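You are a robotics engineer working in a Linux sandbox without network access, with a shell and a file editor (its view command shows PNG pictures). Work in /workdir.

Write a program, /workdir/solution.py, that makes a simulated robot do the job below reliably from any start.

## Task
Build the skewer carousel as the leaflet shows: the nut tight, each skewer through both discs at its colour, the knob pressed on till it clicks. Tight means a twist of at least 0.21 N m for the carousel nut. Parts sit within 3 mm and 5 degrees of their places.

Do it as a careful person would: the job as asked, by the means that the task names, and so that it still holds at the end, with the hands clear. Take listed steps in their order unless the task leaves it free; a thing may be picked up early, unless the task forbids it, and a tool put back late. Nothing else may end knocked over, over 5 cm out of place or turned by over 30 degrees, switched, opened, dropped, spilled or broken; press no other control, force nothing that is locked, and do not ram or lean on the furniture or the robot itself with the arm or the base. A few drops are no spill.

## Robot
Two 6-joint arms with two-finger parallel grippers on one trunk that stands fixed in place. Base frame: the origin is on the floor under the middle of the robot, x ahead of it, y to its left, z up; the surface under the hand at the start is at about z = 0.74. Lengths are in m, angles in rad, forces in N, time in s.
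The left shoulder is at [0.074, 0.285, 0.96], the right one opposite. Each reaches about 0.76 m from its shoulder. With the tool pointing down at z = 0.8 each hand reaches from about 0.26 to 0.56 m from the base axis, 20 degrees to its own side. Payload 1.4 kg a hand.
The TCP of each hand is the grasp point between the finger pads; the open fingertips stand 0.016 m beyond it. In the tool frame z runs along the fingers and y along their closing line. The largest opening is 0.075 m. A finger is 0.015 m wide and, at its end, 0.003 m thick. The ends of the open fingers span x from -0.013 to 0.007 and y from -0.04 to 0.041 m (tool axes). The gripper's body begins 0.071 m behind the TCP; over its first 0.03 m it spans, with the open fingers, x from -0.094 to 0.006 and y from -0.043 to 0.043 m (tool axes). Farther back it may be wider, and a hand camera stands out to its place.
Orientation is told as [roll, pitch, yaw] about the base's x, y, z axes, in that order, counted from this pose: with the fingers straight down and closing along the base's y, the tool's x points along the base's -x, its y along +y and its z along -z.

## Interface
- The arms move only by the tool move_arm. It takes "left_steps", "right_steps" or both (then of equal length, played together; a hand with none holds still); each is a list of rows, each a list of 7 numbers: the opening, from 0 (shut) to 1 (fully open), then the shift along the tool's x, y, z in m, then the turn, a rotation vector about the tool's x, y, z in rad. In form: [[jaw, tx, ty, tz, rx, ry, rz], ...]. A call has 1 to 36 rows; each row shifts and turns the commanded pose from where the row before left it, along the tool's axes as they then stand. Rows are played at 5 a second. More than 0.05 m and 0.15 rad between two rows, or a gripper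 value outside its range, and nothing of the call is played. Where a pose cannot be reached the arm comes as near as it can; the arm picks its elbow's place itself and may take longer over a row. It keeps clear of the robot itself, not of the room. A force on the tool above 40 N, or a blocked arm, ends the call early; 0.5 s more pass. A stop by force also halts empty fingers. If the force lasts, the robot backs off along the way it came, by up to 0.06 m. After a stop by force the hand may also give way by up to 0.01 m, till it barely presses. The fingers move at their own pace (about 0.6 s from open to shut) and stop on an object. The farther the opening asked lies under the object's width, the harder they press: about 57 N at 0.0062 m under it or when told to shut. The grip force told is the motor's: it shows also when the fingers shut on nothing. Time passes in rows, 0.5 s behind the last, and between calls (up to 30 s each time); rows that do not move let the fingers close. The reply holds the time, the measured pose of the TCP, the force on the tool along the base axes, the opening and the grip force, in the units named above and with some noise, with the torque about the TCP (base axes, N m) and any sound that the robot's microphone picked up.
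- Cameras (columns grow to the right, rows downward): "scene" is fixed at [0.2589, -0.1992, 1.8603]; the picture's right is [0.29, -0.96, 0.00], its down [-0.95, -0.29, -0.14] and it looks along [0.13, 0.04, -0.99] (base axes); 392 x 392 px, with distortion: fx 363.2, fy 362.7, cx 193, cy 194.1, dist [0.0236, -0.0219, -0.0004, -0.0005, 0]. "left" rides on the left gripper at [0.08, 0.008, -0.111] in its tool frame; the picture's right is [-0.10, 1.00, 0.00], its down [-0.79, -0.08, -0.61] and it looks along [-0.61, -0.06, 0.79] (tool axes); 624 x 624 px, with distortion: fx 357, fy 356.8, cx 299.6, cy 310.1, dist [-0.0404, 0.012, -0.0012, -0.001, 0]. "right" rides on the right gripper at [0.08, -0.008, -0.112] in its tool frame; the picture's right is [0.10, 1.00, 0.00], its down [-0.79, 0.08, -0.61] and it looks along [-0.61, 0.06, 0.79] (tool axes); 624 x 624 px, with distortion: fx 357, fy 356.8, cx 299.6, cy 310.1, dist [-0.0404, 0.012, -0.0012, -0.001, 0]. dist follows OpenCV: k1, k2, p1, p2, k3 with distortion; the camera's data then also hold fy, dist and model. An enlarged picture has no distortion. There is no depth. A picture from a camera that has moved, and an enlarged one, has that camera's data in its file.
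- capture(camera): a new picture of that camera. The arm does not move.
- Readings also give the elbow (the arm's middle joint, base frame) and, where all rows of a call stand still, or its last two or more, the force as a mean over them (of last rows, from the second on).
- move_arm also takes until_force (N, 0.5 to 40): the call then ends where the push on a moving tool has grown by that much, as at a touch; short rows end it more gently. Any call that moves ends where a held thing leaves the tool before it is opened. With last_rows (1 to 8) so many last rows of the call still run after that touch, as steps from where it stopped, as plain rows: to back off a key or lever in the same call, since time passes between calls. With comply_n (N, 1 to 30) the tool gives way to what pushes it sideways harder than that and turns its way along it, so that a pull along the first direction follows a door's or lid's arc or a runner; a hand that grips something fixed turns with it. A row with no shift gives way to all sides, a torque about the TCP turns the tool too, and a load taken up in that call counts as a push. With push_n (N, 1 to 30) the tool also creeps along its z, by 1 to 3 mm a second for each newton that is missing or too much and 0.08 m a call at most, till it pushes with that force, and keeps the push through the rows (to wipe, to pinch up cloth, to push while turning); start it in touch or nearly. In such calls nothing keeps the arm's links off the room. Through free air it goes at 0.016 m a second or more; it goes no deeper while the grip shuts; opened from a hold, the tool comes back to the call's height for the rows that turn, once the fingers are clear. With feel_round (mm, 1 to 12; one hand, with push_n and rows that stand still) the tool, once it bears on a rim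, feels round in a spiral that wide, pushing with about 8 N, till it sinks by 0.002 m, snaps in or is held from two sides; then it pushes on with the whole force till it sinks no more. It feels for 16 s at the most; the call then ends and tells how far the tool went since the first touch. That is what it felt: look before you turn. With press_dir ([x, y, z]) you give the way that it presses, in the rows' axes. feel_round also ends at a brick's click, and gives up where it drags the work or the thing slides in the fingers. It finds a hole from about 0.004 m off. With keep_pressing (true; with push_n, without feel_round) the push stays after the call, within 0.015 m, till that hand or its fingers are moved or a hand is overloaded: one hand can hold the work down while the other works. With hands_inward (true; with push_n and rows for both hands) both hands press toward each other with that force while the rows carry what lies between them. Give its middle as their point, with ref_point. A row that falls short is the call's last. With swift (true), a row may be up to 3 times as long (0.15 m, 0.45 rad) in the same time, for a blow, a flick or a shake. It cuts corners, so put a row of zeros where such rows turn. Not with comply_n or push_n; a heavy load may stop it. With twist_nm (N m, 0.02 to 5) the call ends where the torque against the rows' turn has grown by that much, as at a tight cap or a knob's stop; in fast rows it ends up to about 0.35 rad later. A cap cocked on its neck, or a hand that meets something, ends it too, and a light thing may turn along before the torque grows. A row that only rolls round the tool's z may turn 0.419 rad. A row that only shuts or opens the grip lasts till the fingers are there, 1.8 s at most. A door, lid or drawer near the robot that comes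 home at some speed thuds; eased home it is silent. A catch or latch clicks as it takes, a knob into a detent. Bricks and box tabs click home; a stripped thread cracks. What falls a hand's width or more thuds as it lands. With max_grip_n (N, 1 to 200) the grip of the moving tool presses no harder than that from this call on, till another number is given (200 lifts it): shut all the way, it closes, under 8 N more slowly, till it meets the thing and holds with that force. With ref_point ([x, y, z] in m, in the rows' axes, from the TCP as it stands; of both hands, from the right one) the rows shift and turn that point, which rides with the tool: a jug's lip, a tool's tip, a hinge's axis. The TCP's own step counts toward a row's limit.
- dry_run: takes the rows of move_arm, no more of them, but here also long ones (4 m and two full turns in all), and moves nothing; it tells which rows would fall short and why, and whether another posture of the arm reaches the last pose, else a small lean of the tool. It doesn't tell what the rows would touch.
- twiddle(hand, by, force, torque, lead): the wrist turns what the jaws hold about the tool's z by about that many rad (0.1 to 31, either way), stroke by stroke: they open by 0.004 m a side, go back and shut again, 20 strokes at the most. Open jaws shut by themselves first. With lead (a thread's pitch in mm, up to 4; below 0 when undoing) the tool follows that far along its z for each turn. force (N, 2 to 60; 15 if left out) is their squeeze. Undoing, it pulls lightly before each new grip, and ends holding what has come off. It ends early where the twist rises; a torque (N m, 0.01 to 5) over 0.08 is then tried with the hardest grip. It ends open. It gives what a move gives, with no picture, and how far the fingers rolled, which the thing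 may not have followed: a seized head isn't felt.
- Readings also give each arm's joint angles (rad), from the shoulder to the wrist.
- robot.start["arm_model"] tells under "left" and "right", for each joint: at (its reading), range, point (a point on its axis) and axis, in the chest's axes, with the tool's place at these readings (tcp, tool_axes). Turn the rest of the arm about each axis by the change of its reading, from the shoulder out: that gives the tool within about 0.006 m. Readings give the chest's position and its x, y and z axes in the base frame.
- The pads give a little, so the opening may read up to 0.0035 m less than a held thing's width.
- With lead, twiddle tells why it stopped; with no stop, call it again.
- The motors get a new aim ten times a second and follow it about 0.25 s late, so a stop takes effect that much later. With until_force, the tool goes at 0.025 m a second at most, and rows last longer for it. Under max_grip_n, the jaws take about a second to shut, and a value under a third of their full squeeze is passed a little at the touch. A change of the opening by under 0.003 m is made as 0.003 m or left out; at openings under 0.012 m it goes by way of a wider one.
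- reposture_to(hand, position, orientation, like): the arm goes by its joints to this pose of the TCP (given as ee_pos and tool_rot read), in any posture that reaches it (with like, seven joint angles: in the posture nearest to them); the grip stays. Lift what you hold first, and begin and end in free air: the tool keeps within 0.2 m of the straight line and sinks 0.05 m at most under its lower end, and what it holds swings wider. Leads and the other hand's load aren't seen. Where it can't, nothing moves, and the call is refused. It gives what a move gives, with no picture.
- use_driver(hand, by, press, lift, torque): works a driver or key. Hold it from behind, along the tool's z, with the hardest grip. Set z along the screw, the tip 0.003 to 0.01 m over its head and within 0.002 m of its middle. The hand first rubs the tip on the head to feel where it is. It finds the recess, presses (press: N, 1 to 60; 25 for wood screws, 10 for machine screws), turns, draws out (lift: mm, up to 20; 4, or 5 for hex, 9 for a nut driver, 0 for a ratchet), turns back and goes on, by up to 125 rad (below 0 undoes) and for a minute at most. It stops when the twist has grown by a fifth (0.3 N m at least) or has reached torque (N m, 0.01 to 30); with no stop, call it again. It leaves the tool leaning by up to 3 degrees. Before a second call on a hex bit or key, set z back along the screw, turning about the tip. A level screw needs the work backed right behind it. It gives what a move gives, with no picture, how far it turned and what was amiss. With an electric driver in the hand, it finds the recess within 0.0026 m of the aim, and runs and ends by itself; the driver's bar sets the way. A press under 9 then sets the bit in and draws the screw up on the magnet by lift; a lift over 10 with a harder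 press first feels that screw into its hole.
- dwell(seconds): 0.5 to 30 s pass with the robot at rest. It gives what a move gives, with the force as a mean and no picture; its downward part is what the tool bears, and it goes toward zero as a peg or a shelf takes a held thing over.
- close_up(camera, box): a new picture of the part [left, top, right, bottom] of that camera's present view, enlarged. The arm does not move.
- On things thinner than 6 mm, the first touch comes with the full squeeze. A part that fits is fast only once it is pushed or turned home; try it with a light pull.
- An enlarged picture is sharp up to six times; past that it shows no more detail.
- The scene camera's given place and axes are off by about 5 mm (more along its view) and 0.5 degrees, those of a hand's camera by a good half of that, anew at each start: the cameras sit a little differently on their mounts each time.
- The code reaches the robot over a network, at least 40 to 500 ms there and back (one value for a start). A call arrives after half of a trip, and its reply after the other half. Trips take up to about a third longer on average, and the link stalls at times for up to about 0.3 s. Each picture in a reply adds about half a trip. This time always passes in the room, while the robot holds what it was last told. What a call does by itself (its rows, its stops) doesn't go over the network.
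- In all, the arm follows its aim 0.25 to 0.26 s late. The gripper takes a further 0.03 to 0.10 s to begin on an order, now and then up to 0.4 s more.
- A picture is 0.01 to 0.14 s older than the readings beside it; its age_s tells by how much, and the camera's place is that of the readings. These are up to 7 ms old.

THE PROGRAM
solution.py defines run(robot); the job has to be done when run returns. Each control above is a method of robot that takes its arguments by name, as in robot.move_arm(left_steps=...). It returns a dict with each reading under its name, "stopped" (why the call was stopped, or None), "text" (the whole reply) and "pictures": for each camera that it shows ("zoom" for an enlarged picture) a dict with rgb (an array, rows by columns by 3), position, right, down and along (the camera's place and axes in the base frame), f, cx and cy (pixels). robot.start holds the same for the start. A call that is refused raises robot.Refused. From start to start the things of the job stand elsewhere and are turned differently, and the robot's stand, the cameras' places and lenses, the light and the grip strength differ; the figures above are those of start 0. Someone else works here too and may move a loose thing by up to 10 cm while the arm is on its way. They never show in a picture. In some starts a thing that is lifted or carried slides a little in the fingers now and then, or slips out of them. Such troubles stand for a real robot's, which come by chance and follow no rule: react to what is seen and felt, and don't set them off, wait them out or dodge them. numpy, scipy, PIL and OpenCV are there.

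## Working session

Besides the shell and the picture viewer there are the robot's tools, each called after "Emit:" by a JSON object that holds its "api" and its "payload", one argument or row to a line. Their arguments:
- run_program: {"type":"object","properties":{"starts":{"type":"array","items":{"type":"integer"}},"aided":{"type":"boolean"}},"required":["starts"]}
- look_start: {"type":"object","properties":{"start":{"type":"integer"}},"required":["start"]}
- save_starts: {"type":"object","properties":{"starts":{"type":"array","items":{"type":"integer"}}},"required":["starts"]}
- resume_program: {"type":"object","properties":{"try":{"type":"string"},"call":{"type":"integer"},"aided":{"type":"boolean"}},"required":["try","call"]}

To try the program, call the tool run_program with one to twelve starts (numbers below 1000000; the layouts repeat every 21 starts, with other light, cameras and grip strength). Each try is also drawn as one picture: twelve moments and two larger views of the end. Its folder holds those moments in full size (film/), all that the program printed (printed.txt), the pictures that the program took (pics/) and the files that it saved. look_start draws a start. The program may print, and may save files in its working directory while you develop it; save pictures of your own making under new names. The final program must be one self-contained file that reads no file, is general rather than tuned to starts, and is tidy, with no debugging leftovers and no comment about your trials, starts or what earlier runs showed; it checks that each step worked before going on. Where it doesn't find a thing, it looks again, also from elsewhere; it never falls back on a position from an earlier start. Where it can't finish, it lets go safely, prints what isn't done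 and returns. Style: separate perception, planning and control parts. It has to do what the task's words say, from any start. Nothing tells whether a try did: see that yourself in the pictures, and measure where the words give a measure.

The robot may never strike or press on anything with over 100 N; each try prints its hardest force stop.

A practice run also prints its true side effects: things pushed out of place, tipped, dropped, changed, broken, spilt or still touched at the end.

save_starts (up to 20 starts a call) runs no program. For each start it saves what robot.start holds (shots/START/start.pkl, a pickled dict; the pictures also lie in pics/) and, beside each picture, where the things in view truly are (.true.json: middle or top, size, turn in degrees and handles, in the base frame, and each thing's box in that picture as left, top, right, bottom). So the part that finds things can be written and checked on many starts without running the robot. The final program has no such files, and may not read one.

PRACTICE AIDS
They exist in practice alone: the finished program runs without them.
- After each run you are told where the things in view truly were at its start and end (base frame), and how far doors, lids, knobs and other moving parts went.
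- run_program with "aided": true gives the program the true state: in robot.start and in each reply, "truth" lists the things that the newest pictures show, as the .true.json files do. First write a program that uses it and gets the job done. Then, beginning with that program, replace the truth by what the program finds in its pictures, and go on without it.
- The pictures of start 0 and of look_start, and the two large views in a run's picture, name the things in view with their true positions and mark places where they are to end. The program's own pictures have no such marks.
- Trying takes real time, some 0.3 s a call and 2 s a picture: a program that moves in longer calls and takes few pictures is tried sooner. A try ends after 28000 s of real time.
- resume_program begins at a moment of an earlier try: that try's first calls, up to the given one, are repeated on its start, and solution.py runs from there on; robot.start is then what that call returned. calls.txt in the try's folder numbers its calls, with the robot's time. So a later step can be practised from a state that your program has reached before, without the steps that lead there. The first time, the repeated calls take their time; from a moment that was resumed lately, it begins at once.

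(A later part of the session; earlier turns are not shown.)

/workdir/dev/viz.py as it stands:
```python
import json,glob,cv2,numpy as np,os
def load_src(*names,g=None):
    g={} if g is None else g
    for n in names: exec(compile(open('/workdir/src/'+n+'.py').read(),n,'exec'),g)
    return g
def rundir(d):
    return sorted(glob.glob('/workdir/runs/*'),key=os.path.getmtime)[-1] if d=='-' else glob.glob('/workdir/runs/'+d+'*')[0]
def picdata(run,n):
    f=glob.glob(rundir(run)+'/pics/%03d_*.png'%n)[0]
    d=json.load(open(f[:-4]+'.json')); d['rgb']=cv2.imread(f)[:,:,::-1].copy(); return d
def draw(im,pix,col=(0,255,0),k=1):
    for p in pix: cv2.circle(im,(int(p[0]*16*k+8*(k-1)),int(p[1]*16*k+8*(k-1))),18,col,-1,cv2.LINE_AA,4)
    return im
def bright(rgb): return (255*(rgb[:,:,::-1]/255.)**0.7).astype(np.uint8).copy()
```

View /workdir/pics/m.png

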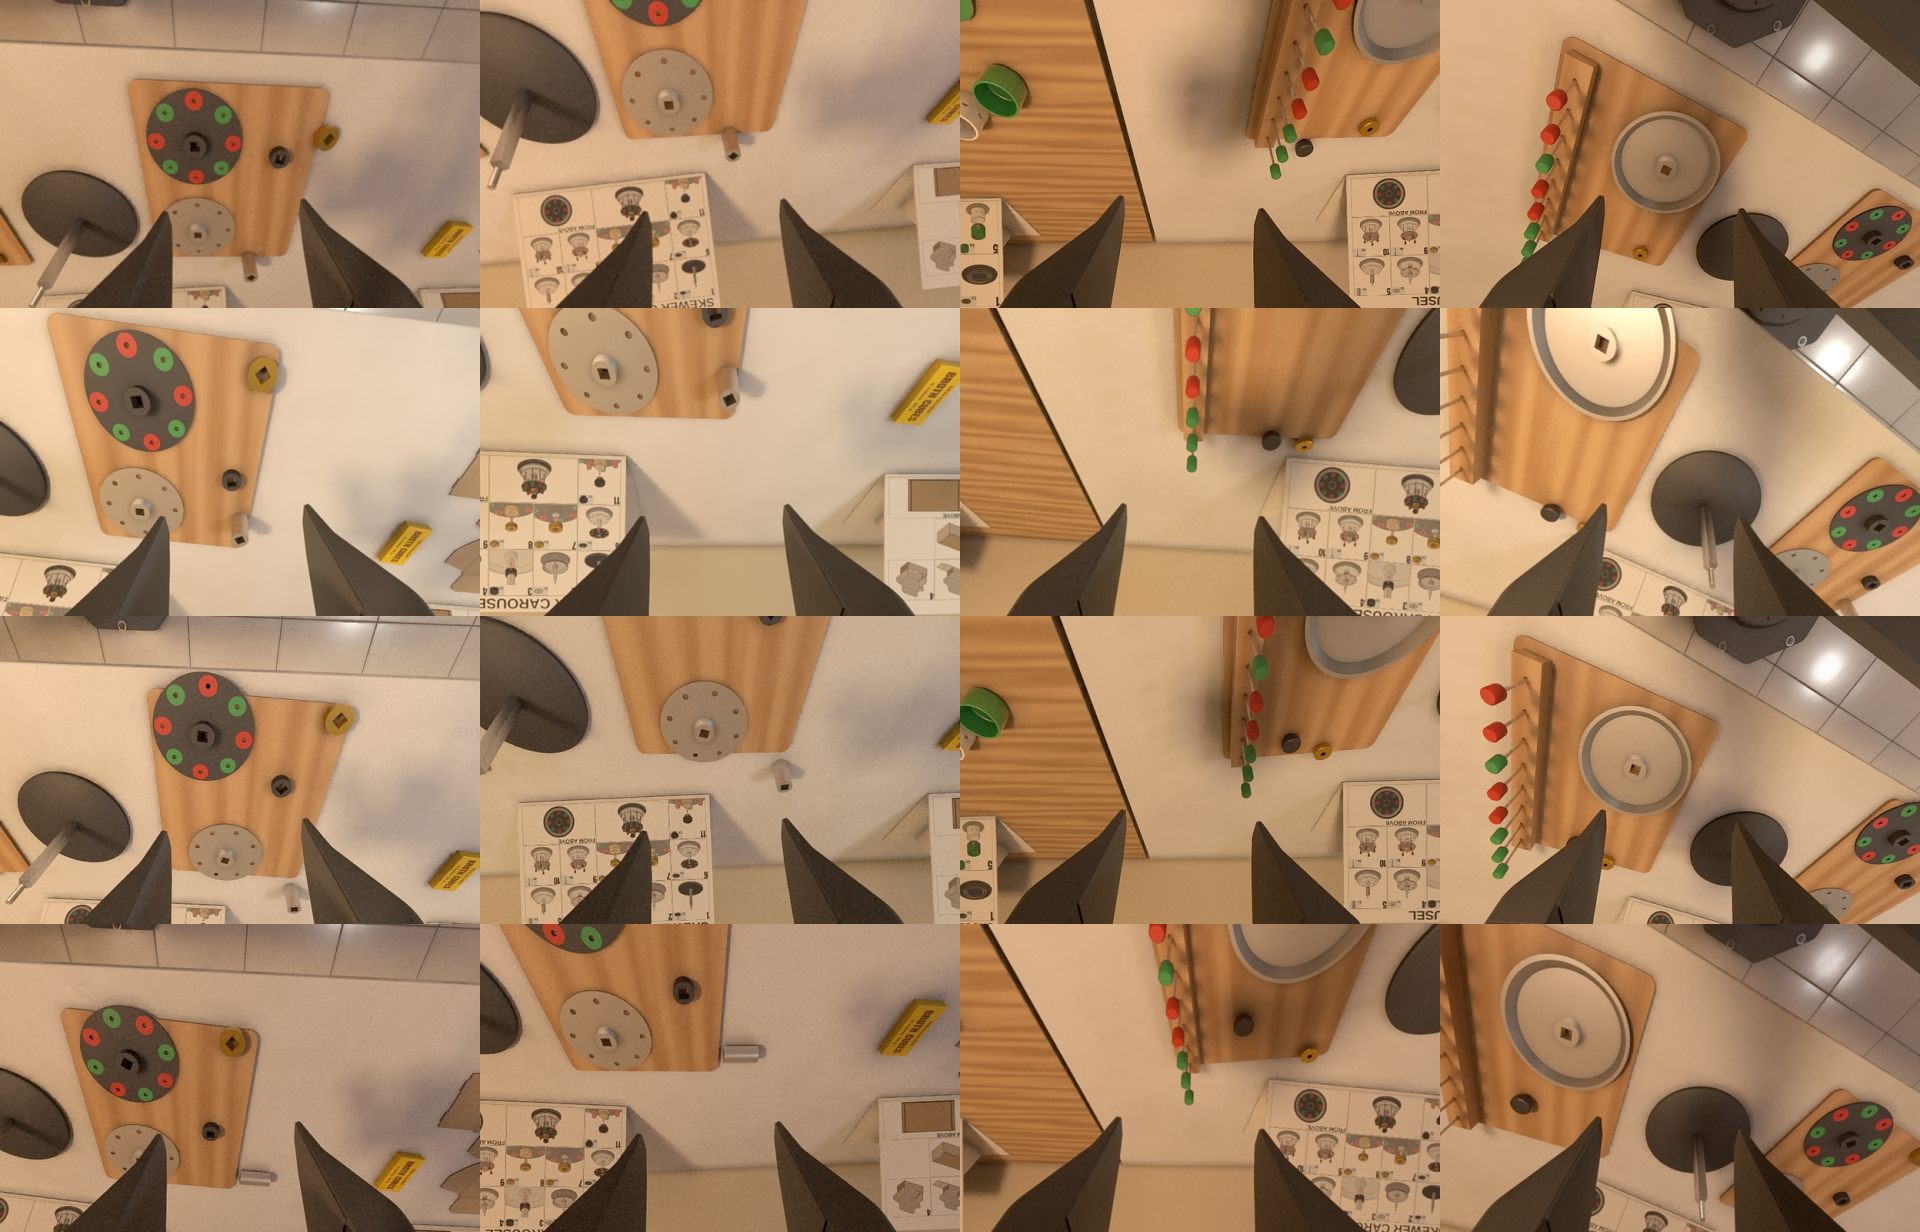

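```bash
cd /workdir; ls runs/025*/ runs/026*/ | head -40; for r in 025 026; do f=$(ls runs/$r*/*.py | head -1); [ -n "$f" ] && awk '/^def tr\(/{p=1} p' $f | tail -n +12; done | cut -c1-260
```

```text
runs/025_start3/:
calls.txt
cp_nut_down.pkl
film
film.png
pics
printed.txt
solution.py

runs/026_start3/:
calls.txt
cp_tight.pkl
cp_two.pkl
dbg
film
film.png
fits.pkl
pics
printed.txt
side.png
solution.py
    robot,(world,eyes,H,TH,F,y)=restore(robot,'023','nut_on'); foot=TH[FOOT]; hand=H['right']; L=H['left']
    L.travel(park(L))
    def at(F,z,yaw):
        T=upright(apply(F,[0,0,z]))@inverse(hand.hold); y0=heading(-T[:3,0])
        return upright(apply(F,[0,0,z]),yaw-y0)@inverse(hand.hold)
    def show():
        r=robot.close_up(camera='right',box=[200,250,420,470]); t=truths(r,'carousel nut')[0]; print('  at',difference(upright(F[:3,3]),hand.pose@hand.hold)[:3]*1000,t['foot_top_z'],t['yaw'],t['tilt'],'hand',round(heading(-hand.pose[:3,0])/DEG,1),[(x['yaw']) f
    st=hand.slide(at(F,0.16,y),step=0.002,until_force=6); z=0.169; hand.relax(); y0=y-50*DEG
    lo,hi=y,y0-80*DEG
    for n in range(20):
        A=np.linspace(lo,hi,int((lo-hi)/0.135)+2)[1:]
        q=hand.linkage.joints(np.array([at(F,z+1.25*MM*(a-lo)/6.283,a) for a in A])); st=hand.follow(q,twist_nm=0.15); say(hand,'turned'); show()
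        if st: break
        z-=1.25*MM*(lo-hi)/6.283; lo=y0+80*DEG
        hand.relax(); hand.set_jaws(0.042)
        hand.follow(hand.linkage.joints(np.array([at(F,z,a) for a in np.linspace(hi,lo,22)[1:]]))); hand.settle(at(F,z,lo),tries=1,within=1.2*MM); hand.set_jaws(0)
    checkpoint(robot,'nut_down',(world,eyes,H,TH,F,y))
    for k in range(14):
        st=hand.follow(hand.linkage.joints(np.array([upright(F[:3,3],-2.5*DEG)@inverse(upright(F[:3,3]))@hand.pose]))); say(hand,'more'); show()
    robot,(world,eyes,H,TH,F,y)=restore(robot,'025','nut_down'); foot=TH[FOOT]; hand=H['right']; L=H['left']
    for k in range(5):
        st=hand.follow(hand.linkage.joints(np.array([upright(F[:3,3],-3*DEG)@inverse(upright(F[:3,3]))@hand.pose])))
    say(hand,'tight'); hand.relax(); hand.set_jaws(0.044); hand.load=None; hand.glide(hand.pose@shift(z=-0.06))
    foot.riders.append((NUT,shift(z=NUT.seat))); foot.shape=foot.shape.topped(NUT.shape,NUT.seat); world.loosen(foot,None,2*MM,1*DEG); eyes.look(hand,foot)
    D={}
    for part,T in foot.riders:
        if 'disc' in part.name: D[part]=Thing(part,foot.T@T)
    for v in ((0.25,0,25),(0.22,30,40)):
        hand.travel(view_pose(hand,apply(foot.T,[0,0,0.1]),v[0],v[1]*DEG,v[2]*DEG)); eyes.look(hand,foot)
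        for part,t in D.items():
            t.T=foot.T@shift(z=part.seat)@pose(rot_z(wrap(yaw_of(t.T)-yaw_of(foot.T)))); p=eyes.picture(hand,apply(t.T,part.points)); f=eyes.spot(hand,t,p,3*MM); debug(eyes,hand,p,part.shape,f,'look '+part.name)
    checkpoint(robot,'tight',(world,eyes,H,TH))
    sk=[t for t in world.things if t.part is RED_SKEWER]
    for n,t in enumerate(sk[:2]):
        hole=foot.T@pose(rot_z(n*QUARTER))@shift(x=HOLE_CIRCLE); goals=[hole@pose(rot_z(a)) for a in np.arange(24)*15*DEG]
        grasp,k=plan(hand,t,goals,[0.145,0.10,0.033],30*DEG,np.arange(15,56,2.5)*DEG)
        take(world,eyes,hand,t,grasp,lift=0.05)
        at=lambda F,z:F@inverse(foot.T)@goals[k]@shift(z=z)@inverse(hand.hold)
        hand.travel(at(foot.T,0.145)); eyes.look_at_load(hand); eyes.look(hand,foot); F=world.as_seen(foot)
        hand.settle(at(F,0.137),hand.hold[:3,3]); eyes.look_at_load(hand)
        if n==0:
            c=(hand.pose@hand.hold)[:3,3]; L.travel(view_pose(L,c,0.27,0,35*DEG,off=-17*DEG)); p=eyes.picture(L,c+ring(0.02,0,4)); cv2.imwrite('side.png',bright(p.rgb)); L.travel(park(L))
        st=hand.slide(at(F,0.12),step=0.003,until_force=6); say(hand,'in'); print(difference(F@inverse(foot.T)@goals[k],hand.pose@hand.hold)*1000)
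        st=hand.slide(at(F,0.036),step=0.005,until_force=6); say(hand,'down'); print(difference(F@inverse(foot.T)@goals[k],hand.pose@hand.hold)*1000)
        hand.relax(); hand.set_jaws(0.029); hand.load=None; hand.glide(hand.pose@shift(z=-0.05)); foot.riders.append((RED_SKEWER,inverse(foot.T)@hole@shift(z=RED_SKEWER.seat))); eyes.look(hand,foot)
    checkpoint(robot,'two',(world,eyes,H,TH))
```

```bash
cd /workdir; cat > dev/col.py <<'E'
import sys,pickle; sys.path.insert(0,'/workdir/dev')
from viz import *
rows=[]
for s in (2,11,18,25,36):
    G,T=pickle.load(open(glob.glob('/workdir/runs/*_start%s/glances.pkl'%s)[-1],'rb'))
    row=[]
    for i in (0,7):
        t=np.log(cv2.GaussianBlur(G[i]['rgb'][:330].astype(np.float32),(0,0),1.2)+8)
        a,b=t[...,0]-t[...,1],t[...,1]-t[...,2]
        H=np.histogram2d(b.ravel(),a.ravel(),bins=(300,300),range=((-0.3,2.2),(-0.9,1.6)))[0]
        im=(np.clip(np.log1p(H)/6,0,1)*255).astype(np.uint8)[::-1]; im=cv2.applyColorMap(im,cv2.COLORMAP_INFERNO)
        for v in (0,0.5,1,1.5):
            y=int(299-(v+0.3)*120); x=int((v+0.9)*120); im[y,::6]=255; im[::6,min(x,299)]=255
        row.append(im)
    rows.append(np.vstack(row))
cv2.imwrite('/workdir/pics/m.png',np.hstack(rows))
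E
python3 dev/col.py
```

```text
(no output)
```

View /workdir/pics/m.png

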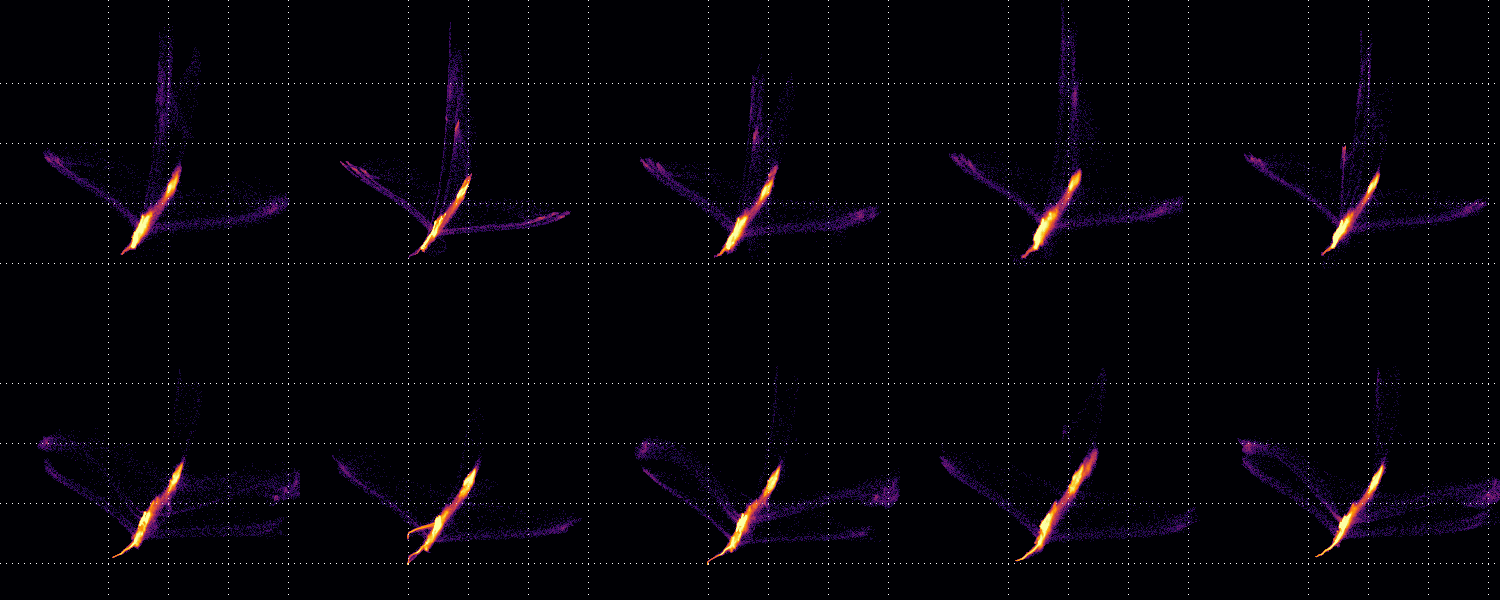

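```bash
cd /workdir; for r in runs/020* runs/025* runs/026* runs/029*; do echo $r calls $(wc -l < $r/calls.txt) pics $(ls $r/pics/*.png | wc -l) $(stat -c %y $r/solution.py | cut -c12-19) $(ls -t --time=ctime $r/pics/*.png | tail -1 | xargs stat -c %y | cut -c12-19) $(stat -c %y $r/printed.txt | cut -c12-19); done; tail -5 runs/020*/calls.txt; head -30 runs/020*/printed.txt | cut -c1-200; ls -l --time-style=full-iso runs/020*/dbg | sed -n '2p;$p'; python3 -c "
import pickle,numpy as np
s=pickle.load(open('shots/3/start.pkl','rb')); print(np.round(s['arm_model']['left']['range'],2))"
```

```text
runs/020_start3 calls 192 pics 64 17:27:13 00:00:00 17:31:11
runs/025_start3 calls 357 pics 29 17:44:20 00:00:00 17:48:02
runs/026_start3 calls 399 pics 23 17:49:24 00:00:00 17:53:45
runs/029_start11 calls 20 pics 11 18:02:22 00:00:00 18:02:22
runs/029_start18 calls 20 pics 11 18:02:22 00:00:00 18:02:22
runs/029_start2 calls 20 pics 11 18:02:22 00:00:00 18:02:23
runs/029_start25 calls 20 pics 11 18:02:22 00:00:00 18:02:22
runs/029_start36 calls 20 pics 11 18:02:40 00:00:00 18:02:40
188 324.8 s move_arm
189 326.1 s move_arm
190 328.1 s move_arm
191 328.3 s close_up
192 333.5 s move_arm
fingers 0.8499379053607649 [-1.8 -0.7  6.1]
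  [1 t=12 l] look foot score 0.78 tilt 1.6 err [-1.   4.1 -3.7] yaw 1.8 true tilt 0 sd [0.1 0.1 0.2 0.1 0.1 1. ]
  [2 t=15 l] look foot score 0.81 tilt 0.4 err [9.3 1.8 2.6] yaw 1.7 true tilt 0 sd [0.1 0.2 0.2 0.1 0.1 0.8]
  [3 t=19 l] look foot score 0.73 tilt 0.8 err [ 7.1  3.3 -2.7] yaw 0.4 true tilt 0 sd [0.2 0.1 0.2 0.1 0.1 0.8]
  [4 t=24 l] look silver disc score 0.82 tilt 0.4 err [ 4.6  3.9 -0.4] yaw 0.1 true tilt 0 sd [0.  0.1 0.1 0.1 0.1 0.1]
  [5 t=28 l] look silver disc score 0.75 tilt 0.5 err [5.1 1.4 0.1] yaw -0.1 true tilt 0 sd [0.1 0.1 0.1 0.1 0.1 0.1]
  [6 t=32 l] look silver disc score 0.78 tilt 0.3 err [ 5.7  1.9 -1.5] yaw 0.2 true tilt 0 sd [0.1 0.1 0.1 0.1 0.1 0.1]
  [7 t=36 l] look black disc score 0.90 tilt 0.5 err [ 4.9  1.8 -1.8] yaw 0.0 true tilt 0 sd [0.  0.  0.1 0.1 0.1 0.1]
  [8 t=39 l] look black disc score 0.87 tilt 0.4 err [ 5.4  1.5 -1.8] yaw 0.1 true tilt 0 sd [0.1 0.  0.1 0.1 0.1 0.1]
  [9 t=43 l] look black disc score 0.89 tilt 0.4 err [ 6.   1.2 -2.4] yaw 0.1 true tilt 0 sd [0.1 0.1 0.1 0.1 0.1 0.1]
left [-0.   0.3 -0.3 -1.1  0.1 -0.9] [ 0.  -0.7  0.2  0.8 -0.2 -0. ] [-0.7  0.   0.5 -0.4  0.   0. ] [-2.1 -0.8  6.2 -2.  -4.1  7.5]
fingers 0.8167751398879417 [ 1.  -1.1  1.1]
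  [10 t=52 r] look foot score 0.77 tilt 2.0 err [-0.5  9.2  2.7] yaw -0.9 true tilt 0 sd [0.1 0.1 0.2 0.1 0.1 1.1]
  [11 t=56 r] look foot score 0.70 tilt 0.6 err [ 4.1 -6.5  0.5] yaw 0.2 true tilt 0 sd [0.2 0.1 0.2 0.1 0.1 0.9]
  [12 t=59 r] look foot score 0.78 tilt 0.4 err [ 1.4 -8.8  0.9] yaw -1.6 true tilt 0 sd [0.1 0.1 0.2 0.1 0.  0.7]
  [13 t=63 r] look drip pan score 0.88 tilt 0.3 err [-4.8 -9.8 -0.3] yaw -0.2 true tilt 0 sd [0.  0.  0.1 0.1 0.1 2.2]
  [14 t=66 r] look drip pan score 0.84 tilt 0.3 err [-4.4 -9.3 -1. ] yaw -0.4 true tilt 0 sd [0.1 0.1 0.1 0.1 0.1 2.9]
  [15 t=71 r] look drip pan score 0.82 tilt 0.5 err [-4.5 -8.1 -0.7] yaw -0.2 true tilt 0 sd [0.1 0.1 0.1 0.1 0.1 2.8]
right [-0.5 -0.3  0.3  0.9 -1.6 -0.7] [ 0.   0.6  0.6  0.5 -0.5 -0. ] [-0.6  0.   0.1 -0.4 -0.4 -0.6] [ 1.  -0.9  1.1  2.5  4.7 -3.2]
foot [ 6.5  0.7 -0.1 -0.1  0.  -1.3]
drip pan [-5.6  7.1 -0.7  0.3  0.2 -0.5]
silver disc [ 7.5  4.  -0.6 -0.   0.2 -1.3]
black disc [-3.8  4.3 -1.6 -0.3 -0.3 -1.1]
CHECKPOINT boot call 36
drag [-0.  -1.6 93.5] 54.99999999999999 4.957580456649268
  [16 t=82 r] look foot score 0.85 tilt 0.5 err [ 1.9 -7.7  0.7] yaw -1.3 true tilt 0 sd [0.1 0.4 0.2 0.3 0.1 1.5]
  shut t=89 F [ 0.8 -1.6 -0.3] M [0.45, -0.28, 0.26] gap 13.9 grip 53.6  
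  dragged t=92 F [10.4  5.5 -4.1] M [-0.02, -0.26, 0.15] gap 13.9 grip 54.1  
  at [-1.6  4.9  0.6  8.   3.2  0.2]
  dragged t=94 F [ 9.5  3.8 -3.1] M [-0.04, -0.4, 0.16] gap 13.9 grip 53.4  
-rw-r--r-- 1 agent agent  99071 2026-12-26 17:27:20.842406520 +0000 001.jpg
-rw-r--r-- 1 agent agent 122037 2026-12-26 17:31:09.220513989 +0000 059.jpg
[[-2.58  3.02]
 [-1.54  2.06]
 [ 0.    0.  ]
 [ 0.03  3.05]
 [-1.54  1.54]
 [ 0.03  3.11]
 [-2.06  2.06]]
```

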